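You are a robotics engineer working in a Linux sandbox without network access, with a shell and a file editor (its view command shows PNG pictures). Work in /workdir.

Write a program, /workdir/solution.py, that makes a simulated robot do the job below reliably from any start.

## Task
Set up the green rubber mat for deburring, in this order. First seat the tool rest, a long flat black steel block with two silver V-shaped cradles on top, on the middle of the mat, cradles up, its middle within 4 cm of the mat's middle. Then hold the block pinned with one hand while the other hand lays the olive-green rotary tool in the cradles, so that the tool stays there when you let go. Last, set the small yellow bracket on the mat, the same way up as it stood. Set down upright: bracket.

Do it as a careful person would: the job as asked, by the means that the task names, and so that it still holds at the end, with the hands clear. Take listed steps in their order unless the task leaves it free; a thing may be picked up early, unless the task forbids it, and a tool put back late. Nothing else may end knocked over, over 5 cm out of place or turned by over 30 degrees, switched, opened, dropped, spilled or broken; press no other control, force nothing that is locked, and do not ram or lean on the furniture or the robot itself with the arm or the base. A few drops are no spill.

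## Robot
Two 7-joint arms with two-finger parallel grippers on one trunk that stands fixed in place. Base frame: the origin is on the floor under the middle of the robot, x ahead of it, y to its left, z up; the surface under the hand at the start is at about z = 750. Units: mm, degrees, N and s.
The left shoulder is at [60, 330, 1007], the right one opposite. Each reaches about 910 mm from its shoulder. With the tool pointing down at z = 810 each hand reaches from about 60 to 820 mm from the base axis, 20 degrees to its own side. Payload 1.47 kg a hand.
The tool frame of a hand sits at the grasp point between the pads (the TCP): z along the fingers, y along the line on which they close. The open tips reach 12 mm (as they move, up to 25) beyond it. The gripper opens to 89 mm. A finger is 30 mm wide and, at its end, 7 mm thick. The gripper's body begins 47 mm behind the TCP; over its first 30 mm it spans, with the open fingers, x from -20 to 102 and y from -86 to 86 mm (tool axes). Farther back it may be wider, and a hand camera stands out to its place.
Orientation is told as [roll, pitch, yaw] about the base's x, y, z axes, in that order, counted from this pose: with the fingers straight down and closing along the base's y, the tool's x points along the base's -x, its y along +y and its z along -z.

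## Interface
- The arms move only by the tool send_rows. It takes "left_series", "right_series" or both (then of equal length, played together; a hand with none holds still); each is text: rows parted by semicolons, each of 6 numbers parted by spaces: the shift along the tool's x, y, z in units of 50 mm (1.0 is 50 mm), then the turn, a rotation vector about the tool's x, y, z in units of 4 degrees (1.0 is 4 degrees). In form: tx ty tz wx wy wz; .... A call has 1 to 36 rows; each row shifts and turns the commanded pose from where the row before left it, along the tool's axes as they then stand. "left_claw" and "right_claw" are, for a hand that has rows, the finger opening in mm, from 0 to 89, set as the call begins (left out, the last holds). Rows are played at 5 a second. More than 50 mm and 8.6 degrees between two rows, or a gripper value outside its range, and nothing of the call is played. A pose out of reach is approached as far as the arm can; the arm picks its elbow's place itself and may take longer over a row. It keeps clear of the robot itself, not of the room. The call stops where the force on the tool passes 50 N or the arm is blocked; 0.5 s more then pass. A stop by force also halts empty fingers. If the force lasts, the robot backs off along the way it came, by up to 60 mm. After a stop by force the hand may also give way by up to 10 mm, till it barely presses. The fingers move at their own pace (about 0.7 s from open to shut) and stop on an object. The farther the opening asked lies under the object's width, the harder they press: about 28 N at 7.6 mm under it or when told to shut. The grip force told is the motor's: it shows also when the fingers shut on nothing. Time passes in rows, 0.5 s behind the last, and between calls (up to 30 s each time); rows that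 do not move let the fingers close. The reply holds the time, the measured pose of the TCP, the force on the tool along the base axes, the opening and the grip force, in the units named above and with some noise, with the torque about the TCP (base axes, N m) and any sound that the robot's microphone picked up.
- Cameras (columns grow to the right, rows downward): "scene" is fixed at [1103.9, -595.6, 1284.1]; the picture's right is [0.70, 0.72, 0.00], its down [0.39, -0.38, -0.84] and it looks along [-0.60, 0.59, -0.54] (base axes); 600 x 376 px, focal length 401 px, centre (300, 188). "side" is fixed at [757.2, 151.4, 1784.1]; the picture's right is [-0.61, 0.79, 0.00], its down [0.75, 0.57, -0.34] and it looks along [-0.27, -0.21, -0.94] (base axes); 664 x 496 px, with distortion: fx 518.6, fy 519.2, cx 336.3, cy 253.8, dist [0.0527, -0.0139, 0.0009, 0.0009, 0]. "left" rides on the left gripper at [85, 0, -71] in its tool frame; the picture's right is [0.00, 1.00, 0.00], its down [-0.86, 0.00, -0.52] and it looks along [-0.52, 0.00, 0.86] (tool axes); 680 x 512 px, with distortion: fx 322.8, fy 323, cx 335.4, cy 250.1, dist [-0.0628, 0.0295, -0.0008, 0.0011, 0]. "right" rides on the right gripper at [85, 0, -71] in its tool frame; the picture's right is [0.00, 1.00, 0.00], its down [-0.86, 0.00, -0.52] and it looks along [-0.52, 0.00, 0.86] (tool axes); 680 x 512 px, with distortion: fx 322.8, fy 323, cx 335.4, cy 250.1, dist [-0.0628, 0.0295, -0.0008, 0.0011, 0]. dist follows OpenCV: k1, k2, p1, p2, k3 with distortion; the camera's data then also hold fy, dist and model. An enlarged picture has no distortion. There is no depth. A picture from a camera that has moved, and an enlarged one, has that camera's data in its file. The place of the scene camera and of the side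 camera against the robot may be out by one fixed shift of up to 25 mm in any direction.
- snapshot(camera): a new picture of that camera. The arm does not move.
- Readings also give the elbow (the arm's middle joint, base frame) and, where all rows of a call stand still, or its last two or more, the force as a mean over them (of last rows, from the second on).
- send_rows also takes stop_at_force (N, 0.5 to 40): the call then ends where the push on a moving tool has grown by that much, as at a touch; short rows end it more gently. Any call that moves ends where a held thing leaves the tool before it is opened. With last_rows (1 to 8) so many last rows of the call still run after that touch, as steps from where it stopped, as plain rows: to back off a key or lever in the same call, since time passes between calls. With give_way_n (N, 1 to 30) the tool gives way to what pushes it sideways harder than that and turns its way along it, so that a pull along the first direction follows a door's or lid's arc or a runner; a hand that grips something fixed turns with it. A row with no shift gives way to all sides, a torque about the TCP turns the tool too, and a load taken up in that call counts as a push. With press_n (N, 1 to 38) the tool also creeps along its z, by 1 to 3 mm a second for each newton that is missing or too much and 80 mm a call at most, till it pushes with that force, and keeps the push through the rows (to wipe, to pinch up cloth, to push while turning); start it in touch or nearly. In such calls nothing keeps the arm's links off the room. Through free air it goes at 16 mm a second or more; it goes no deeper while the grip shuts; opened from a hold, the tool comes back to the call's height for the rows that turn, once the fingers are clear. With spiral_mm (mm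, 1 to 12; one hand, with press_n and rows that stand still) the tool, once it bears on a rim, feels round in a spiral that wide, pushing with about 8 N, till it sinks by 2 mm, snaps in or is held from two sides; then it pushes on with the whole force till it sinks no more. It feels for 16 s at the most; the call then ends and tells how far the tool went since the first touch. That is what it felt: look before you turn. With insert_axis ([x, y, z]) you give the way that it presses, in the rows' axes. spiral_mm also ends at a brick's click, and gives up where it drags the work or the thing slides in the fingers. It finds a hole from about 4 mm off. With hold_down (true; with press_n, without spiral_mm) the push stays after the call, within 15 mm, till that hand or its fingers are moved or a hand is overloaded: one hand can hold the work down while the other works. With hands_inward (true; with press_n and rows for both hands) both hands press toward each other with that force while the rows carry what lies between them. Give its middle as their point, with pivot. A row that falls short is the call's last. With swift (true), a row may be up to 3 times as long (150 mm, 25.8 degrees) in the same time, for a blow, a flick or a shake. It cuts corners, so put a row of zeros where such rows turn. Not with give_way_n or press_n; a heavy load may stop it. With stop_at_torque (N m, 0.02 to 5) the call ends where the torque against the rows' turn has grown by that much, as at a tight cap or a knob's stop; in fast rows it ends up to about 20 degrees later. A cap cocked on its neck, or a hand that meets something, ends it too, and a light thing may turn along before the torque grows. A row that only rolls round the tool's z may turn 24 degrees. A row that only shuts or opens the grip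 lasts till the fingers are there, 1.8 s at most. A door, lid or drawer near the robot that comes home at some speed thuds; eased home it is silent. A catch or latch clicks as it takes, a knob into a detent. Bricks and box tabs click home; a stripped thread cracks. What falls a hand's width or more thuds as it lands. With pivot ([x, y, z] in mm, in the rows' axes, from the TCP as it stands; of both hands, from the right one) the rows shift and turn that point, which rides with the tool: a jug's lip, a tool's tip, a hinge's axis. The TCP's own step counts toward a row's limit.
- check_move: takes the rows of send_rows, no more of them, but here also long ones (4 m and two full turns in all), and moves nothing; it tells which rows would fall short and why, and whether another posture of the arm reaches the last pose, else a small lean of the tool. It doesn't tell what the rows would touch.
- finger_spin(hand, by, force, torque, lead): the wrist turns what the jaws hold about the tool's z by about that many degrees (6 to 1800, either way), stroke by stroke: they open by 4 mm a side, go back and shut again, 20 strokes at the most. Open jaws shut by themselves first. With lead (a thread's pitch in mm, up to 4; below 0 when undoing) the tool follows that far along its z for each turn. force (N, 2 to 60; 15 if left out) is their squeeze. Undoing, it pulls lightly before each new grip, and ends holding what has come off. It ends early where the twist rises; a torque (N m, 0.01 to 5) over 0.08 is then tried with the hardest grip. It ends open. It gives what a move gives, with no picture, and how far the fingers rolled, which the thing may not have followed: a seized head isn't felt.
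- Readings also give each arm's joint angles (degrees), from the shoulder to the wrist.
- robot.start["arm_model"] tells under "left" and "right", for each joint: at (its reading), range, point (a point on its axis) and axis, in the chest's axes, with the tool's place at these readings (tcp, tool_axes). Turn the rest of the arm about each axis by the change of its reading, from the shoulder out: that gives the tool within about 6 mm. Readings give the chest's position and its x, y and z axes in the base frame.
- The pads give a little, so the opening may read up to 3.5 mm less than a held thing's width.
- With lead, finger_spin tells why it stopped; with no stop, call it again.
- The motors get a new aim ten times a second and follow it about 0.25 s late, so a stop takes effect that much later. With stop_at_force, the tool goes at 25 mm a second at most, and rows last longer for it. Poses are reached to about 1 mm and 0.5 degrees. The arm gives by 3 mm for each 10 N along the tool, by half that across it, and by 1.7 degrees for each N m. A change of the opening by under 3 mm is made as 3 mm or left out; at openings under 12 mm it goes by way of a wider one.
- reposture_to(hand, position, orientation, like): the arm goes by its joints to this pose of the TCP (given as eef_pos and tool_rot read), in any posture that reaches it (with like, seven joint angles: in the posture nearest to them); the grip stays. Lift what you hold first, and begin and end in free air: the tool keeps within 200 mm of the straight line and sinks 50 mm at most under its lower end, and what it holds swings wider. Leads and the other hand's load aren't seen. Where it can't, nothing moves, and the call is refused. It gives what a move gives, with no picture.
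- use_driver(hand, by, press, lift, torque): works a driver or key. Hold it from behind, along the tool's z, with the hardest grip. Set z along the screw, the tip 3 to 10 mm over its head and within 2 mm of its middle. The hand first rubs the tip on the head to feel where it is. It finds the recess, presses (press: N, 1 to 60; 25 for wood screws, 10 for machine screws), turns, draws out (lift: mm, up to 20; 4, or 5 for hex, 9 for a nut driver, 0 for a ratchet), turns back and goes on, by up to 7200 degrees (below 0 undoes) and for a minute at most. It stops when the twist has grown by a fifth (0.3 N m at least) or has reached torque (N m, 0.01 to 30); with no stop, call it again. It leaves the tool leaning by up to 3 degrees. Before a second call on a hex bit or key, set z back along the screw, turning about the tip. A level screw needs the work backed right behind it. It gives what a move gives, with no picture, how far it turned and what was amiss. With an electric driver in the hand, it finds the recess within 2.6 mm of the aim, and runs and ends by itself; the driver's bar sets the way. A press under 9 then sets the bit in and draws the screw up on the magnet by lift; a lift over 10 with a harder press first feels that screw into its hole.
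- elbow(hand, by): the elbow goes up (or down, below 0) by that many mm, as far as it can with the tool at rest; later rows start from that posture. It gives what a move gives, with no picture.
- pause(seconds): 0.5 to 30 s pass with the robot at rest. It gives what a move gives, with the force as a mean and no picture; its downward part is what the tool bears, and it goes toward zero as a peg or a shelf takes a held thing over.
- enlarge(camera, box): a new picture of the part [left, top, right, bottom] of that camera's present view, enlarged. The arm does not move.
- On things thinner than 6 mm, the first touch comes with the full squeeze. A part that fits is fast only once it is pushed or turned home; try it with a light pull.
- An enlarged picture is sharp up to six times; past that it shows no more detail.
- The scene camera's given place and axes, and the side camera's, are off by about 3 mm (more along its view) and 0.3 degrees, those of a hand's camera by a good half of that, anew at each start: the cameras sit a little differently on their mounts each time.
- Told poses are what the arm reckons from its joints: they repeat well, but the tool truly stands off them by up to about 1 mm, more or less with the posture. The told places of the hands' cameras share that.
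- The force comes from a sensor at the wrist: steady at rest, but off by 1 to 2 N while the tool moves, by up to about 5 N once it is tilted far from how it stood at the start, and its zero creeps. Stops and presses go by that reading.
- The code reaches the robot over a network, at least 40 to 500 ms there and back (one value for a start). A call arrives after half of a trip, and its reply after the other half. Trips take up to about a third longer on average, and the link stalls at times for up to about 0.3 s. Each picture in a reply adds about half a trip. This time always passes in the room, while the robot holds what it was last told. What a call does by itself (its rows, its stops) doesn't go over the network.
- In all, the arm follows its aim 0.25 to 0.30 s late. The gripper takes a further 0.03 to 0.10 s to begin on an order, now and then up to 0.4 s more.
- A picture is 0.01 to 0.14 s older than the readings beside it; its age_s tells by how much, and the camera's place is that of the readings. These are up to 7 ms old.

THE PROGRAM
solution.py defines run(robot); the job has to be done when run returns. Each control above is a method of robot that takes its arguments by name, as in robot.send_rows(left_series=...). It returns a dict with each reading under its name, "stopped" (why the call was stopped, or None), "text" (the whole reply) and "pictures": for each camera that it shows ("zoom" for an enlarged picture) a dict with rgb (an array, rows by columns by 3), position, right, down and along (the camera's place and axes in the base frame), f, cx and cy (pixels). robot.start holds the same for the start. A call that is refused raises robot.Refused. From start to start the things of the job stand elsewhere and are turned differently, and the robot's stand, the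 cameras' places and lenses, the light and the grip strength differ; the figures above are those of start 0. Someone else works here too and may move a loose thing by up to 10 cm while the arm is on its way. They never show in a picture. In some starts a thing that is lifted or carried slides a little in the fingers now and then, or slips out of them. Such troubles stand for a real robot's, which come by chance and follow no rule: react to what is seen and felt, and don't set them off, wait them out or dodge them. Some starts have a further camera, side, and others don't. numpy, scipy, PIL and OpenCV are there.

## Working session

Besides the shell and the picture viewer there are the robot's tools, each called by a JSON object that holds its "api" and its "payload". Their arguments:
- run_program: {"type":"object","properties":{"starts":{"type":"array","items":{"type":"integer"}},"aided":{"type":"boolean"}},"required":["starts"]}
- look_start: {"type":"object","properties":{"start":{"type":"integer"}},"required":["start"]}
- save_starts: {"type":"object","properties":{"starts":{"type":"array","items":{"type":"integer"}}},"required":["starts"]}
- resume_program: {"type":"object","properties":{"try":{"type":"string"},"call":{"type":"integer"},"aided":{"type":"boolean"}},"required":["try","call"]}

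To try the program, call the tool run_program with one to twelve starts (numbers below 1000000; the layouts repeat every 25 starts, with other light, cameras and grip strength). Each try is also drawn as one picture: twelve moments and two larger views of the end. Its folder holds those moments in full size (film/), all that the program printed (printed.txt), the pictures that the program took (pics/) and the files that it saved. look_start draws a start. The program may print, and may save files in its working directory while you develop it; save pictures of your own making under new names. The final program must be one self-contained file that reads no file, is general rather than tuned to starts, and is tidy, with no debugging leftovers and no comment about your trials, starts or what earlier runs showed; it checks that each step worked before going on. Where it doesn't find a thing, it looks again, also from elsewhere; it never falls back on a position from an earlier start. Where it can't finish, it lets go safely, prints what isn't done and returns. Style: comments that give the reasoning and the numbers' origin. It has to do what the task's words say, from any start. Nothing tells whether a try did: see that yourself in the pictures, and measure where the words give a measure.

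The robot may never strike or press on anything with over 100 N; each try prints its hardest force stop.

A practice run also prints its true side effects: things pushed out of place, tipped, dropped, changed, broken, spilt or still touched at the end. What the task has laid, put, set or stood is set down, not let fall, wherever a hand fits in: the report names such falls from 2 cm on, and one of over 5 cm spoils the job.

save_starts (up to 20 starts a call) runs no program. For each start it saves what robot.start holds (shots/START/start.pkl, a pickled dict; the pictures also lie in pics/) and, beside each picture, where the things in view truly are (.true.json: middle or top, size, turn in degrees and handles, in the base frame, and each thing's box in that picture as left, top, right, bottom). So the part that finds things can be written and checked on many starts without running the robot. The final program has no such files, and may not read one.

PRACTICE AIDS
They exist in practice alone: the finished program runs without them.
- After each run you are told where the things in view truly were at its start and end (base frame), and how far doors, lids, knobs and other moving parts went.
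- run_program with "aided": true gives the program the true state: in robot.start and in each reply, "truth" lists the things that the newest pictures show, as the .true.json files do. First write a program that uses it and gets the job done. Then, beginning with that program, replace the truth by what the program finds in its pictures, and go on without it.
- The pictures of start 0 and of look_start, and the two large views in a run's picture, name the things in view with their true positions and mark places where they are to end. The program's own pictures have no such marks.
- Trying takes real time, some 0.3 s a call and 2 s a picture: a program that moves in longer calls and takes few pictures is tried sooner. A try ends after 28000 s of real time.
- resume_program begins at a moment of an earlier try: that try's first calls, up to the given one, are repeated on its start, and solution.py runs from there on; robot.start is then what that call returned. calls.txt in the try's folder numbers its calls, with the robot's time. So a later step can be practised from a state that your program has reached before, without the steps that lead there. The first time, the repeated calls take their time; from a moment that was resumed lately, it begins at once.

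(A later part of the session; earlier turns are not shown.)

{"api": "run_program", "payload": {"starts": [22,23,12], "aided": true}}

```text
start 22: the program ran to its end; ended at 305 s after 186 calls; force stops 0; side effects: none; picture: runs/020_start22/film.png
truly, at the start (base frame, mm): iron rest middle [402.0, -158.0, 774.0], turned 12.0 degrees; green craft mat middle [645.0, -78.0, 751.0], turned -90.0 degrees; rotary tool middle [408.0, 40.0, 769.0], turned -90.0 degrees; iron rest top [402.0, -158.0, 778.0], turned 12.0 degrees; rough bracket middle [365.0, 110.0, 771.0], turned -80.0 degrees; rotary tool power switch middle [414.0, 40.0, 793.0], turned to -7.0 degrees (shut -7.0, open 7.0); grinding stone middle [314.0, 40.0, 767.0], turned to 0.0 degrees (shut 0.0, open 360.0); computer mouse middle [465.0, -428.0, 765.0], turned -96.0 degrees; filament tube middle [656.0, -494.0, 1097.0]; laptop lid middle [490.0, 520.0, 774.0], turned to -0.0 degrees (shut 0.0, open 115.0)
truly, at the end (base frame, mm): iron rest middle [651.0, -78.0, 776.0], turned -157.0 degrees; green craft mat middle [648.0, -77.0, 751.0], turned -90.0 degrees; rotary tool middle [643.0, -60.0, 812.0], turned 176.0 degrees; iron rest top [651.0, -78.0, 780.0], turned -157.0 degrees; rough bracket middle [541.0, -38.0, 773.0], turned -125.0 degrees; grinding stone middle [607.0, 27.0, 810.0], turned to 0.4 degrees (shut 0.0, open 360.0); rotary tool power switch middle [667.0, -57.0, 813.0], turned to -7.0 degrees (shut -7.0, open 7.0); computer mouse middle [465.0, -428.0, 765.0], turned -96.0 degrees; filament tube middle [656.0, -494.0, 1097.0]
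truly, parts that move: rotary tool power switch turns from -7 (shut) to 7 (open) degrees: -7 at the start, -7 to -7 on the way, -7 at the end; grinding stone turns from 0 (shut) to 360 (open) degrees: 0 at the start, 0 to 0.5 on the way, 0.4 at the end; laptop lid turns from 0 (shut) to 115 (open) degrees: -0 at the start, -0 to -0 on the way, -0 at the end; green organiser box left clip turns from 0 (shut) to 80 (open) degrees: 0 at the start, 0 to 0 on the way, 0 at the end; green organiser box right clip turns from 0 (shut) to 80 (open) degrees: 0 at the start, 0 to 0 on the way, 0 at the end; blue spring clamp jaw turns from 0 (shut) to 38 (open) degrees: -0 at the start, -0 to -0 on the way, -0 at the end; green organiser box lid turns from 0 (shut) to 110 (open) degrees: -0 at the start, -0 to -0 on the way, -0 at the end
Setback: test drop

start 23: the program ran to its end; ended at 235 s after 153 calls; force stops 0; side effects: none; picture: runs/020_start23/film.png
truly, at the start (base frame, mm): iron rest middle [343.0, -361.0, 774.0], turned 8.0 degrees; green craft mat middle [595.0, -178.0, 751.0], turned -90.0 degrees; rotary tool middle [358.0, -60.0, 769.0], turned -90.0 degrees; iron rest top [343.0, -361.0, 778.0], turned 8.0 degrees; rough bracket middle [445.0, 168.0, 771.0], turned 31.0 degrees; filament tube middle [606.0, -594.0, 1097.0]; rotary tool power switch middle [364.0, -60.0, 793.0], turned to -7.0 degrees (shut -7.0, open 7.0); feeder tube middle [755.0, -535.0, 1129.0]; computer mouse middle [415.0, -528.0, 765.0], turned -96.0 degrees; grinding stone middle [264.0, -60.0, 767.0], turned to 0.0 degrees (shut 0.0, open 360.0); desk printer print head middle [587.0, -754.0, 924.0], slid to 0.0 (shut 0.0, open 140.0); desk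 printer gantry middle [641.0, -754.0, 896.0], slid to -0.0 (shut 0.0, open 240.0); orange test lead middle [794.0, -460.0, 753.0]; black build plate middle [580.0, -799.0, 854.0], turned -90.0 degrees; desk printer bed middle [588.0, -797.0, 846.0], slid to 0.0 (shut 0.0, open 110.0)
truly, at the end (base frame, mm): iron rest middle [596.0, -183.0, 776.0], turned -158.0 degrees; green craft mat middle [597.0, -178.0, 751.0], turned -90.0 degrees; rotary tool middle [650.0, -159.0, 775.0], turned 22.0 degrees; iron rest top [596.0, -183.0, 780.0], turned -158.0 degrees; rough bracket middle [445.0, 168.0, 771.0], turned 31.0 degrees; rotary tool power switch middle [656.0, -182.0, 775.0], turned to -7.0 degrees (shut -7.0, open 7.0); grinding stone middle [730.0, -112.0, 765.0], turned to 109.2 degrees (shut 0.0, open 360.0); computer mouse middle [415.0, -528.0, 765.0], turned -96.0 degrees; filament tube middle [606.0, -594.0, 1097.0]; green organiser box left clip middle [941.0, -199.0, 831.0], turned to 0.0 degrees (shut 0.0, open 80.0); usb cable middle [795.0, 175.0, 753.0]; blue spring clamp middle [971.0, -82.0, 813.0], turned -90.0 degrees; card reader middle [975.0, -81.0, 962.0], turned -98.0 degrees; feeder tube middle [755.0, -535.0, 1129.0]; green organiser box right clip middle [941.0, -315.0, 831.0], turned to 0.0 degrees (shut 0.0, open 80.0); orange test lead middle [794.0, -460.0, 753.0]
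truly, parts that move: rotary tool power switch turns from -7 (shut) to 7 (open) degrees: -7 at the start, -7 to -7 on the way, -7 at the end; grinding stone turns from 0 (shut) to 360 (open) degrees: 0 at the start, -0.2 to 109.2 on the way, 109.2 at the end; desk printer print head slides from 0 (shut) to 140 (open) mm: 0 at the start, 0 to 0 on the way, 0 at the end; desk printer gantry slides from 0 (shut) to 240 (open) mm: -0 at the start, -0 to -0 on the way, -0 at the end; desk printer bed slides from 0 (shut) to 110 (open) mm: 0 at the start, 0 to 0 on the way, 0 at the end; laptop lid turns from 0 (shut) to 115 (open) degrees: -0 at the start, -0 to -0 on the way, -0 at the end; belt tension knob turns from 0 (shut) to 360 (open) degrees: 0 at the start, 0 to 0 on the way, 0 at the end; green organiser box left clip turns from 0 (shut) to 80 (open) degrees: 0 at the start, 0 to 0 on the way, 0 at the end
Setback: test drop
Setback: stopped in row 4 (left hand): the held thing left the tool; t
Setback: there is no room to take the rotary tool
EXCEPTION 
                     ^^^^^^^^^^^^^^^^^^^^^^^^^^^^^^^^^^^^^
RuntimeError: too many rounds

start 12: the program ran to its end; ended at 306 s after 188 calls; force stops 0; side effects: none; picture: runs/020_start12/film.png
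truly, at the start (base frame, mm): iron rest middle [436.0, -350.0, 774.0], turned 32.0 degrees; green craft mat middle [695.0, -178.0, 751.0], turned -90.0 degrees; rotary tool middle [458.0, -60.0, 769.0], turned -90.0 degrees; iron rest top [436.0, -350.0, 778.0], turned 32.0 degrees; rough bracket middle [680.0, 158.0, 771.0], turned 15.0 degrees; rotary tool power switch middle [464.0, -60.0, 793.0], turned to -7.0 degrees (shut -7.0, open 7.0); grinding stone middle [364.0, -60.0, 767.0], turned to 0.0 degrees (shut 0.0, open 360.0); computer mouse middle [515.0, -528.0, 765.0], turned -96.0 degrees; filament tube middle [706.0, -594.0, 1097.0]
truly, at the end (base frame, mm): iron rest middle [701.0, -177.0, 776.0], turned -158.0 degrees; green craft mat middle [699.0, -178.0, 751.0], turned -90.0 degrees; rotary tool middle [694.0, -158.0, 812.0], turned 59.0 degrees; iron rest top [701.0, -177.0, 780.0], turned -158.0 degrees; rough bracket middle [590.0, -134.0, 773.0], turned 25.0 degrees; grinding stone middle [658.0, -71.0, 810.0], turned to 306120.3 degrees (shut 0.0, open 360.0); rotary tool power switch middle [718.0, -155.0, 811.0], turned to 7.0 degrees (shut -7.0, open 7.0); computer mouse middle [515.0, -528.0, 765.0], turned -96.0 degrees; filament tube middle [706.0, -594.0, 1097.0]
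truly, parts that move: rotary tool power switch turns from -7 (shut) to 7 (open) degrees: -7 at the start, -7 to 7 on the way, 7 at the end; grinding stone turns from 0 (shut) to 360 (open) degrees: 0 at the start, -0.3 to 306120 on the way, 306120 at the end; laptop lid turns from 0 (shut) to 115 (open) degrees: -0 at the start, -0 to -0 on the way, -0 at the end; belt tension knob turns from 0 (shut) to 360 (open) degrees: 0 at the start, 0 to 0 on the way, 0 at the end; green organiser box left clip turns from 0 (shut) to 80 (open) degrees: 0 at the start, 0 to 0 on the way, 0 at the end; green organiser box right clip turns from 0 (shut) to 80 (open) degrees: 0 at the start, 0 to 0 on the way, 0 at the end; blue spring clamp jaw turns from 0 (shut) to 38 (open) degrees: -0 at the start, -0 to -0 on the way, -0 at the end
Setback: stopped in row 17 (right hand): the held thing left the tool;
Setback: test drop
```

```bash
cd /workdir && ls && ls runs | tail -20 && wc -l src/*.py && cat mk.sh lg.sh ed.py
```

```text
__pycache__
c1.py
c2.py
c3.py
c4.py
c5.py
c6.py
c7.py
c8.py
dev.py
ed.py
ev.py
ex1.py
ex2.py
ex3.py
ex4.py
ex5.py
final.py
g.py
lg.sh
lib0.py
lib1.py
mk.sh
montage.py
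off.py
pics
plan.py
rep.sh
res.pkl
runs
shots
solution.py
src
start0
stats.py
tools_truth.py
tri.py
v
014_start9
015_start6
016_start6
017_start6
018_start10
018_start13
018_start14
018_start15
018_start16
018_start17
018_start18
018_start19
018_start6
019_start11
019_start12
019_start22
019_start23
020_start12
020_start22
020_start23
    7 src/0_head.py
  162 src/a_geom.py
  194 src/b_vision.py
  166 src/c_hand.py
  556 src/d_job.py
   68 src/z_dev.py
   18 src/z_drop.py
 1171 total
#!/bin/sh
cd /workdir; cat src/0_head.py src/a_geom.py src/b_vision.py src/c_hand.py src/d_job.py > final.py
cat final.py "$@" > solution.py; python3 -m py_compile solution.py
#!/bin/sh
# compact log: lg.sh run_dir [first_line last_line]
sed -E 's/ E \[[^]]*\]//; s/ J \[[^]]*\]//; s/ rows[0-9]+//; s/ +/ /g; s/\[ /[/g; s/ \]/]/g; s/ t=-1.0//; s/ truetilt/ tt/; s/'"'"'//g; s/ [0-9.]+s$//' /workdir/runs/$1/log.txt | sed -n "${2:-1},${3:-999}p" | cut -c1-${4:-170}
H='/workdir/src/c_hand.py'; J='/workdir/src/d_job.py'; G='/workdir/src/a_geom.py'; V='/workdir/src/b_vision.py'; D='/workdir/src/z_dev.py'
def sub(path, old, new):
    s=open(path).read()
    assert s.count(old)==1, (path, old, s.count(old))
    open(path,'w').write(s.replace(old,new))
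```

```bash
cd /workdir && cat src/0_head.py src/a_geom.py src/b_vision.py
```

```text
"""Set up the mat for deburring: seat the tool rest, lay the rotary tool in it, set the bracket.

The right hand seats the rest and then pins it; the left hand lays the tool and sets the bracket.
Things are found by fitting their shapes to the hand cameras' pictures. Each round of the main
loop does the first step that the pictures show to be still open, so a thing that slipped or was
moved is simply looked for and taken again.
"""
from collections import Counter, namedtuple
from contextlib import suppress
from functools import lru_cache
from itertools import product

import cv2
import numpy as np
from scipy.optimize import minimize
from scipy.spatial import ConvexHull
from scipy.spatial.transform import Rotation

# ---------------------------------------------------------------------------------- geometry
# Lengths are in mm, angles in degrees. A pose, of a thing or of a hand, is the array
# [x, y, z, heading, tilt]: its own x axis points along `heading` and rises by `tilt`.
# A hand's own frame has x toward its camera and z from the fingertips to the wrist.

BENCH_Z = 750.0                     # given with the task
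MAT_Z = 752.0                       # the mat is 2 mm thick
TOOL_AXES = np.diag([1, -1, -1])    # from a hand's own frame to the robot's tool frame


def wrap(angle, middle=0):
    """The same direction, as an angle within 180 degrees of `middle`."""
    return (angle - middle + 180) % 360 - 180 + middle


def axes(pose):
    heading, tilt = np.radians(pose[3:5])
    ch, sh, ct, st = np.cos(heading), np.sin(heading), np.cos(tilt), np.sin(tilt)
    return np.array([[ch * ct, -sh, -ch * st], [sh * ct, ch, -sh * st], [st, 0, ct]])


def place(points, pose):
    """Points of a body's own frame, in the base frame."""
    return np.asarray(points, float) @ axes(pose).T + pose[:3]


def local(points, pose):
    """Points of the base frame, in a body's own frame."""
    return (np.asarray(points, float) - pose[:3]) @ axes(pose)


def moved(pose, ahead=0, left=0, up=0):
    """The pose, shifted level along and across its heading, and straight up."""
    return np.r_[place([ahead, left, up], np.r_[pose[:4], 0]), pose[3:]]


def box(x, y, z):
    return np.array(list(product(x, y, z)), float)


def prism(profile, y):
    """A convex outline in the x-z plane, drawn out along y."""
    return np.array([(x, side, z) for x, z in profile for side in y], float)


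def rounded_box(half_sizes, radius):
    angles = np.radians(np.arange(0, 91, 22.5))
    octant = [(np.cos(a) * np.cos(b), np.sin(a) * np.cos(b), np.sin(b)) for a in angles for b in angles]
    corner = np.array(half_sizes) - radius + radius * np.unique(np.round(octant, 6), axis=0)
    return np.vstack([corner * signs for signs in product((-1, 1), repeat=3)])


def rod(x, radius):
    """A cylinder round the x axis."""
    angles = np.radians(np.arange(0, 360, 30))
    return np.array([(end, radius * np.cos(a), radius * np.sin(a)) for end in x for a in angles])


def skin(solids, spacing=5):
    """Points all over the surfaces of convex solids, to measure clearances with."""
    points = []
    for solid in solids:
        for a, b, c in solid[ConvexHull(solid).simplices]:
            n = int(max(np.linalg.norm([a - b, b - c, c - a], axis=1)) / spacing) + 1
            i, j = np.tril_indices(n + 1)
            points.append(a + (np.outer(i, b - a) + np.outer(j, c - b)) / n)
    points = np.vstack(points)
    return points[np.unique(np.round(points / spacing), axis=0, return_index=True)[1]]


class Body:
    """A rigid shape made of convex solids."""

    directions = np.array([d / np.linalg.norm(d) for d in product(range(-2, 3), repeat=3) if np.gcd.reduce(d) == 1])

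    def __init__(self, solids):
        self.solids = solids
        self.skin = skin(solids)
        self.extents = [(solid @ self.directions.T).max(axis=0) for solid in solids]

    def gap(self, pose, points, limit=25):
        """How far off the nearest of the points is, up to `limit`; below 0 if one is inside. A point
        is at least as far from a solid as it lies beyond the solid's extent in any one direction."""
        points = local(points, pose)
        for solid, extent in zip(self.solids, self.extents):
            near = points[((points > solid.min(axis=0) - max(limit, 0)) & (points < solid.max(axis=0) + max(limit, 0))).all(axis=1)]
            limit = (near @ self.directions.T - extent).max(axis=1).min(initial=limit)
        return limit


class Thing(Body):
    """A body whose solids have colours; they are listed so that later ones hide earlier ones."""

    def __init__(self, name, colour, footprint, colour_height, origin_height, parts):
        super().__init__([solid for _, solid in parts])
        self.name, self.colour, self.footprint, self.parts = name, colour, footprint, parts
        self.colour_height = colour_height      # where most of its main colour shows
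        self.origin_height = origin_height      # when it lies on the bench or the mat
        self.colours = list(dict.fromkeys(colour for colour, _ in parts))


# The sizes below were measured in close pictures from the hand cameras.

MAT = Thing("mat", "teal", (370, 500), 2, 0, [("teal", box((-185, 185), (-250, 250), (0, 2)))])

# The rest: a 170 x 60 x 8 plate; x points to its long free end. Each cradle is 6 thick and
# 50 wide, and its V runs from 28 high in the notch to 48 at the tips.
CRADLES = (-50, 35)
REST = Thing("tool rest", "black", (170, 60), 10, 0, [
    ("black", box((-85, 85), (-30, 30), (0, 8))),
    *[("steel", np.vstack([box((x - 3, x + 3), [0], (8, 28)), box((x - 3, x + 3), [y], (8, 46))]))
      for x in CRADLES for y in (-24, 24)],
    *[("silver", np.vstack([box((x - 3, x + 3), [0], (26, 29)), box((x - 3, x + 3), [y], (44, 47))]))
      for x in CRADLES for y in (-24, 24)]])

# The rotary tool: the origin is the middle of its 110 x 36 x 36 body, x points to its rear.
# Collar, spindle and stone stand out in front; the rocker switch is on top.
TOOL = Thing("rotary tool", "olive", (110, 36), 22, 18.5, [
    ("any", rod((-116, -79), 5)),
    ("black", rod((-79, -55), 10)),
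    ("olive", rounded_box((55.5, 18, 18), 11)),
    ("switch", box((-20, 9), (-10, 10), (17, 24.5)))])
# How it looks once it has rolled: the body shows 36 to 42 wide, and the switch may be anywhere.
ROLLED_TOOL = Thing(TOOL.name, "olive", (110, 36), 22, 18.5, [
    *TOOL.parts[:2], ("olive", np.vstack([rod((-49, 49), 20), rod((-55.5, 55.5), 12)]))])

# The bracket: a 45 x 30 foot, a 42 high upright at -x, and a thin gusset between the two.
BRACKET = Thing("bracket", "yellow", (45, 30), 15, 0, [
    ("yellow", box((-22.5, 22.5), (-15, 15), (0, 5))),
    ("yellow", box((-22.5, -17.5), (-15, 15), (0, 42))),
    ("yellow", prism([(15, 5), (-17.5, 5), (-17.5, 37)], (-2, 2)))])


def tip_length(opening):
    """How far the fingertips reach beyond the TCP; measured by touching the bench."""
    return np.interp(opening, [0, 30, 45, 60, 75, 89], [24, 24.6, 23.1, 20.8, 16.7, 12])


@lru_cache(maxsize=None)
def hand_body(opening):
    """A hand in its own frame, from the task's figures and from pictures of the other hand."""
    inner, tip = opening / 2, -tip_length(opening)
    pad = np.vstack([box((-15.5, 15.5), (inner, inner + 7), [tip]),
                     box((-15.5, 15.5), (inner, inner + 13), (tip + 8, tip + 44))])
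    link = np.vstack([box((-12, 12), (inner + 4, inner + 14), [tip + 36]),
                      box((-12, 12), (inner * 0.7 + 5, inner * 0.8 + 52), (48, 70))])
    housing = np.vstack([box((-25, 25), (-52, 52), [45]), box((-37, 37), (-52, 52), (80, 155))])
    plug = box((-56, -30), (-18, 18), (80, 120))
    camera = box((35, 108), (-18, 18), (66, 125))
    wrist = box((-40, 40), (-40, 40), (155, 290))
    return Body([pad, pad * (1, -1, 1), link, link * (1, -1, 1), housing, plug, camera, wrist])


# ------------------------------------------------------------------------------------ vision

LEVEL = [0, 1, 3]       # the parts of a pose that are open for a thing on a level surface
CELL = 4                # of the map of the bench


def ramp(value, no, yes):
    """Evidence that runs from -1 where `value` is at `no` to +1 where it is at `yes`."""
    return np.clip(2 * (value - no) / (yes - no) - 1, -1, 1)


def every(*evidence):
    return np.minimum.reduce(evidence)


def log_colours(rgb):
    """Redness, blueness and brightness as logarithms, which a shadow or a tint only shifts."""
    red, green, blue = cv2.split(np.log(cv2.GaussianBlur(rgb.astype(np.float32), (0, 0), 0.9) + 4))
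    return np.dstack([red - green, blue - green, green])


class View:
    """One picture, freed of distortion, as maps of evidence for each colour of the job."""

    def __init__(self, picture):
        lens = np.array([[picture["f"], 0, picture["cx"]],
                         [0, picture.get("fy", picture["f"]), picture["cy"]], [0, 0, 1]])
        rgb, dist = picture["rgb"], np.array(picture.get("dist", np.zeros(5)), float)
        self.eye = np.array(picture["position"], float)
        self.matrix = lens @ np.array([picture[k] for k in ("right", "down", "along")])
        self.colours = log_colours(cv2.undistort(rgb, lens, dist))
        self.seen = (cv2.undistort(np.full(rgb.shape[:2], 255, np.uint8), lens, dist) > 250).astype(np.uint8)
        self.evidence = {}

    def pixels(self, points):
        """Where points show; those not clearly in front of the lens are left out."""
        rays = (points - self.eye) @ self.matrix.T
        rays = rays[rays[:, 2] > 10]
        return rays[:, :2] / rays[:, 2:]

    def paint(self, canvas, points, value, corner=(0, 0)):
        """Fill the outline of a convex solid, to a sixteenth of a pixel."""
        pixels = self.pixels(points) - corner
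        if len(pixels) > 2:
            cv2.fillConvexPoly(canvas, cv2.convexHull(np.round(pixels * 16).astype(np.int32)), value, shift=4)

    def draw(self, thing, pose, shape, corner=(0, 0)):
        """For each pixel, which of the thing's colours should show there, counted from 1."""
        labels = np.zeros(shape, np.uint8)
        for colour, solid in thing.parts:
            self.paint(labels, place(solid, pose), thing.colours.index(colour) + 1, corner)
        return labels

    def outline(self, body, pose, margin):
        mask = np.zeros_like(self.seen)
        for solid in body.solids:
            self.paint(mask, place(solid, pose), 1)
        return cv2.dilate(mask, np.ones((2 * margin + 1,) * 2, np.uint8))

    def hide(self, body, pose, margin):
        """What this body covers counts neither for nor against anything."""
        self.seen[self.outline(body, pose, margin) > 0] = 0

    def plan(self, image, z, cell):
        """An image as a map of the level z: row i, column j is at x = i cells, y = j cells - 700."""
        to_pixel = self.matrix @ np.array([[0, cell, 0], [cell, 0, -700], [0, 0, z]] - np.outer(self.eye, [0, 0, 1]))
        j, i = np.meshgrid(np.arange(1400 // cell, dtype=np.float32), np.arange(1100 // cell, dtype=np.float32))
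        u, v, depth = (row[0] * j + row[1] * i + row[2] for row in to_pixel.astype(np.float32))
        depth[depth < 10] = np.nan
        return cv2.remap(image.astype(np.float32), np.nan_to_num(u / depth, nan=-9),
                         np.nan_to_num(v / depth, nan=-9), cv2.INTER_LINEAR)

    def bench_colour(self):
        """The commonest colour that could be the pale bench: this camera's tint and gain."""
        red, blue, bright = pool = self.colours[self.seen > 0].T
        pool = pool[:, (abs(red - 0.06) < 0.18) & (abs(blue + 0.23) < 0.2) & (bright > np.log(50))]
        colour = np.array([0.06, -0.23, np.log(120)])
        for spread in (0.3, 0.12, 0.06, 0.06):
            near = np.hypot(*(pool[:2].T - colour[:2]).T) < spread
            if near.sum() > 500:
                colour = np.median(pool[:, near], axis=1)
        return colour

    def classify(self, bench):
        """Colours are told against the bench's. Each ramp spans the gap between the values seen
        on the thing and on its nearest neighbour in colour."""
        red, blue, bright = cv2.split((self.colours - bench).astype(np.float32))
        teal = every(ramp(red, -0.17, -0.33), ramp(blue, -0.2, -0.05), ramp(blue + red, 0.1, -0.05))
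        olive = every(ramp(blue + red, -0.12, -0.36), ramp(blue, -0.03, -0.17), ramp(red, 0.05, -0.05))
        matt = blue - 0.7 * np.clip(bright, 0, 0.5)     # gloss makes the bracket brighter and bluer
        yellow = every(ramp(matt, -0.2, -0.55), ramp(red, -0.15, -0.05), ramp(red + matt / 2, 0.1, -0.1))
        plain = -np.maximum.reduce([teal, olive, yellow, ramp(red, 0.2, 0.4)])
        # Steel is bluer than the bench, while a shadow keeps the bench's tint.
        black = every(ramp(bright - 2 * np.clip(blue, 0, 0.2), -0.6, -1.1), plain)
        steel = every(np.maximum(black, ramp(blue, 0.06, 0.16)), plain)
        silver = every(ramp(bright, -1.1, -0.4), steel)
        bare = every(ramp(abs(red), 0.2, 0.12), ramp(blue, -0.2, -0.12), ramp(blue, 0.2, 0.12), -black)
        self.evidence = dict(teal=teal, olive=olive, yellow=yellow, black=black, switch=black,
                             steel=steel, silver=silver, bench=bare, any=np.zeros_like(teal))

    def candidates(self, thing, count):
        """Rough poses: where a level patch of the thing's size and colour has none of it around."""
        cell = 5 if thing is MAT else 2
        plan = self.plan(self.evidence[thing.colour] * self.seen, BENCH_Z + thing.colour_height, cell)
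        half = int(np.hypot(*thing.footprint) / 2 + 20) // cell
        y, x = np.meshgrid(*[np.arange(-half, half + 1) * cell] * 2)
        headings, scores = np.arange(0, 180, 10), []
        for a in np.radians(headings):
            out = np.maximum(abs(x * np.cos(a) + y * np.sin(a)) - thing.footprint[0] / 2,
                             abs(y * np.cos(a) - x * np.sin(a)) - thing.footprint[1] / 2)
            inside, ring = out < 0, (out > 4) & (out < 18)
            scores.append(cv2.filter2D(plan, -1, inside / inside.sum() - 0.6 * ring / ring.sum(),
                                       borderType=cv2.BORDER_CONSTANT))
        best, turn = np.max(scores, axis=0), np.argmax(scores, axis=0)
        for _ in range(count):
            i, j = np.unravel_index(best.argmax(), best.shape)
            if best[i, j] > 0.75:
                yield np.array([i * cell, j * cell - 700, BENCH_Z + thing.origin_height, headings[turn[i, j]], 0.0])
            cv2.circle(best, (int(j), int(i)), half, 0, -1)

    def fit(self, thing, pose, free=LEVEL):
        """Shift the free parts of the pose till the drawn thing covers the most evidence.
        Gives that pose and the evidence covered."""
        pose, score = np.array(pose, float), 0
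        for step in (6, 2):     # the second, finer search also frees a first one that stalled
            pixels = self.pixels(place(np.vstack(thing.solids), pose))
            if len(pixels) == 0:
                break
            margin = 20 + 0.15 * np.ptp(pixels, axis=0).max()
            left, top = np.clip(pixels.min(axis=0) - margin, 0, self.seen.shape[::-1]).astype(int)
            right, bottom = np.clip(pixels.max(axis=0) + margin, 0, self.seen.shape[::-1]).astype(int)
            if right <= left or bottom <= top:
                break
            window = np.s_[top:bottom, left:right]
            maps = [self.evidence[name][window] * self.seen[window] for name in thing.colours]

            def loss(values):
                pose[free] = values
                labels = self.draw(thing, pose, maps[0].shape, (left, top))
                return -sum(float(evidence[labels == k + 1].sum()) for k, evidence in enumerate(maps))

            simplex = pose[free] + np.vstack([np.zeros(len(free)), step * np.eye(len(free))])
            result = minimize(loss, pose[free], method="Nelder-Mead",
                              options=dict(initial_simplex=simplex, xatol=0.15, fatol=np.inf))
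            pose[free], score = result.x, -result.fun
        return pose, score

    def rate(self, thing, pose):
        """The share of the thing that is in sight, and the mean evidence (1 at best) for each
        of its colours and for a `ring` of other colours round it."""
        pixels = np.round(self.pixels(place(thing.skin, pose))).astype(int)
        pixels = pixels[((pixels >= 0) & (pixels < self.seen.shape[::-1])).all(axis=1)]
        rating = {"in sight": self.seen[pixels[:, 1], pixels[:, 0]].sum() / len(thing.skin)}
        labels, seen = self.draw(thing, pose, self.seen.shape), self.seen > 0
        ring = self.outline(thing, pose, 8) > self.outline(thing, pose, 2)
        zones = [(name, labels == k + 1, self.evidence[name]) for k, name in enumerate(thing.colours)]
        for name, zone, evidence in zones + [("ring", ring, -self.evidence[thing.colour])]:
            rating[name] = evidence[zone & seen].sum() / max((zone & seen).sum(), 20)
        return rating

    def shows(self, thing, pose, in_sight):
        """Whether the picture bears the pose out. True poses rate 0.6 to 1 in the main colour and
        the ring; look-alikes fail there, or lack the cradles' silver or the tool's black collar."""
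        rating = self.rate(thing, pose)
        return (rating["in sight"] > in_sight and min(rating[thing.colour], rating["ring"]) > 0.4
                and min(rating.get("silver", 0), rating.get("black", 0)) >= 0)


class BenchMap:
    """What the bench and the mat are bare of, from views in which the job's things are hidden."""

    def __init__(self, views, mat):
        def anywhere(name):
            return np.max([view.plan(view.evidence[name] * view.seen, BENCH_Z, CELL) for view in views], axis=0) > 0.3

        self.mat, self.bench, dark = anywhere("teal"), anywhere("bench"), anywhere("black")
        # The front edge: where, going from the mat toward the robot, the bench's colour ends.
        edge, middle = int(mat[0] - 200) // CELL, int(mat[1] + 700) // CELL
        while edge > 0 and self.bench[edge, max(middle - 75, 0):middle + 75].mean() > 0.15:
            edge -= 1
        # Dark things on the bench are obstacles, taken to be as high as a computer mouse.
        dark[:edge + 3] = False
        dark = cv2.morphologyEx((dark & ~self.bench & ~self.mat).astype(np.uint8), cv2.MORPH_OPEN, np.ones((3, 3)))
        rims = np.argwhere(dark > cv2.erode(dark, np.ones((3, 3)))) * CELL - (0, 700)
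        self.clutter = np.vstack([np.c_[rims, np.full(len(rims), BENCH_Z + height)] for height in (12, 24, 35)])

    @staticmethod
    def spots(surface, room):
        """Places 20 mm apart with that much bare surface round them, as x and y."""
        size = 2 * (room // CELL) + 1
        share = cv2.blur(surface.astype(np.float32), (size, size), borderType=cv2.BORDER_CONSTANT)
        return np.argwhere(share[::5, ::5] > 0.93) * 5 * CELL - (0, 700)
```

```bash
cd /workdir && cat src/c_hand.py
```

```text
# ------------------------------------------------------------------------------------- hands

HOVER = 58      # a hand this far over its grip clears the tallest thing, a cradle (48), by 10
RELEASE = 28    # opened by this much, the fingers clear the switch of a tool that rolls
EASY_POSTURE = np.array([35, 0, 0, 115, 0, 70, 0])      # joint angles of either arm, elbow up


class Setback(Exception):
    """A step went wrong in a way that calls for letting go, a fresh look and another attempt."""


# Where and how a hand takes a thing: the pads' place along the thing's x, the fingertips' height
# over its origin, the hand's heading against the thing's (0 or 180), the hand's tilt, the
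# opening on the way in, the width that the fingers should then find, and how much more it may be.
Grip = namedtuple("Grip", "x tip_height turn lean opening width leeway", defaults=[0])


def hand_on(pose, grip):
    """The pose of a hand that has this grip on a thing in this pose."""
    lean, side = np.radians(grip.lean), np.cos(np.radians(grip.turn))
    # A leaning finger's lowest point is a corner, half its width (15.5) off its middle line,
    # and the part of the pad that grips lies about 15 beyond the TCP.
    up = grip.tip_height + tip_length(grip.width) * np.cos(lean) + 15.5 * abs(np.sin(lean))
    tcp = place([grip.x - side * 15 * np.sin(lean), 0, up], pose)
    return np.r_[tcp, pose[3] + grip.turn, grip.lean + side * pose[4]]


def held_by(hand, grip):
    """The pose of a thing that a hand in this pose has in this grip."""
    pose = np.r_[0, 0, 0, hand[3] - grip.turn, (hand[4] - grip.lean) * np.cos(np.radians(grip.turn))]
    pose[:3] = hand[:3] - hand_on(pose, grip)[:3]
    return pose


def steps(path, length, angle):
    """The poses along a path, after its first, at most so far and so many degrees apart."""
    for a, b in zip(path, path[1:]):
        count = int(max(np.linalg.norm(b[:3] - a[:3]) / length, np.linalg.norm(b[3:] - a[3:]) / angle)) + 1
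        yield from np.linspace(a, b, count + 1)[1:]


class Hand:
    """One arm: its readings, its reach and its moves."""

    def __init__(self, robot, side, readings):
        self.robot, self.side, self.readings = robot, side, readings
        self.sign = 1 if side == "left" else -1
        self.shoulder = np.array([60, 330 * self.sign, 1007])
        self.load = None    # the thing in the fingers, and the grip on it

    def read(self, name):
        return np.array(self.readings[f"{self.side}_{name}"], float)

    @property
    def pose(self):
        position, (_, pitch, yaw) = self.read("eef_pos"), self.read("tool_rot")
        heading = wrap(yaw + 180, self.facing(position) + self.sign * self.read("joint angles")[6])
        return np.r_[position, heading, pitch]

    @property
    def opening(self):
        return int(round(float(self.read("grip_width"))))

    def facing(self, point):
        """The heading away from the shoulder, at which the last joint is about mid-range."""
        return np.degrees(np.arctan2(point[1] - self.shoulder[1], point[0] - self.shoulder[0]))

    def unwound(self, pose):
        """The pose with its heading so counted that no move sweeps through that joint's stop."""
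        return np.r_[pose[:3], wrap(pose[3], self.facing(pose)), pose[4]]

    def spare_reach(self, pose):
        """From the arm model: the wrist's centre is 246.7 behind the TCP and 76 beside the tool's
        axis, and gets up to 649 from the shoulder."""
        x, y, z = local(self.shoulder, pose)
        return 649 - np.hypot(np.hypot(x, y) - 76, z - 246.7)

    def reaches(self, pose):
        """The last joint stops at 175; the elbow's place shifts its reading by up to 20."""
        return self.spare_reach(pose) > 2 and abs(wrap(pose[3] - self.facing(pose))) < 156

    def is_twisted(self):
        """Near the shoulder, the first and third joints can drift against each other. They then
        meet their stops when the arm stretches."""
        return abs(self.read("joint angles") - EASY_POSTURE)[[0, 2]].max() > 80

    def untwist(self):
        like = np.r_[EASY_POSTURE[:6], self.read("joint angles")[6]]
        with suppress(self.robot.Refused):      # the arm may well manage as it is
            self.readings.update(self.robot.reposture_to(
                hand=self.side, position=self.read("eef_pos").tolist(),
                orientation=self.read("tool_rot").tolist(), like=like.tolist()))

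    def send(self, rows, opening=None, **options):
        """Play rows, 36 a call. True if they ended at a touch that was asked for."""
        for first in range(0, len(rows), 36):
            options[f"{self.side}_series"] = "; ".join(
                " ".join(f"{value:.4f}" for value in row) for row in rows[first:first + 36])
            if opening is not None:
                options[f"{self.side}_claw"] = opening
            reply = self.robot.send_rows(**options)
            self.readings.update(reply)
            if reply["stopped"] and "as much as was asked" in reply["stopped"]:
                return True
            if reply["stopped"]:
                raise Setback(reply["stopped"])
        return False

    def move(self, path, step=45, **options):
        """Follow the poses from where the hand is, `step` mm a row. True if it ended at a touch."""
        position = self.read("eef_pos")
        frame = Rotation.from_euler("xyz", self.read("tool_rot"), degrees=True).as_matrix() @ np.diag([-1, 1, -1])
        rows = []
        for pose in steps([self.pose] + [self.unwound(pose) for pose in path], step, 7.5):
            turned = axes(pose) @ TOOL_AXES
            rows.append(np.r_[frame.T @ (pose[:3] - position) / 50,
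                              Rotation.from_matrix(frame.T @ turned).as_rotvec(degrees=True) / 4])
            position, frame = pose[:3], turned
        return self.send(rows, **options)

    def go(self, *path, **options):
        """Follow the poses and make sure of the last: a long turning move may end a little short."""
        def error():
            return np.linalg.norm(self.pose - self.unwound(path[-1]))

        self.move(path, **options)
        if error() > 2:
            self.move(path[-1:], step=20)
        if error() > 6:
            raise Setback(f"the {self.side} hand fell short of its aim")

    def set_opening(self, opening):
        self.send([np.zeros(6)], opening)

    def pause(self, seconds):
        self.readings.update(self.robot.pause(seconds=seconds))

    def feel_down(self, expected_z, slack):
        """Go down till something pushes back with 4 N, at most `slack` under the expected height.
        The force reading jumps by up to 2 N in motion, so an early touch has to come twice."""
        goal, touch = self.pose, np.inf
        goal[2] = expected_z - slack
        while self.move([goal], stop_at_force=4):
            if self.pose[2] < expected_z + 3 or touch - self.pose[2] < 1.5:
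                return True
            touch = self.pose[2]
        return False

    def check_hold(self, grip):
        """The fingers must stand at the thing's width and press. When their force has gone, a
        second shows whether they catch the thing again or close on nothing."""
        if self.read("gripper_force") < 8:
            self.pause(1)
        if not -2 <= self.opening - grip.width <= 2 + grip.leeway:
            raise Setback(f"the {self.side} fingers stand at {self.opening} mm, not {grip.width}")

    def release(self):
        """Open a little first, so that the thing settles between the fingers and cannot topple or
        roll; then open wide and rise clear of it."""
        width = self.opening
        for extra in (4, RELEASE):
            self.set_opening(min(width + extra, 89))
        self.load = None
        self.go(moved(self.pose, up=HOVER), step=25)
```

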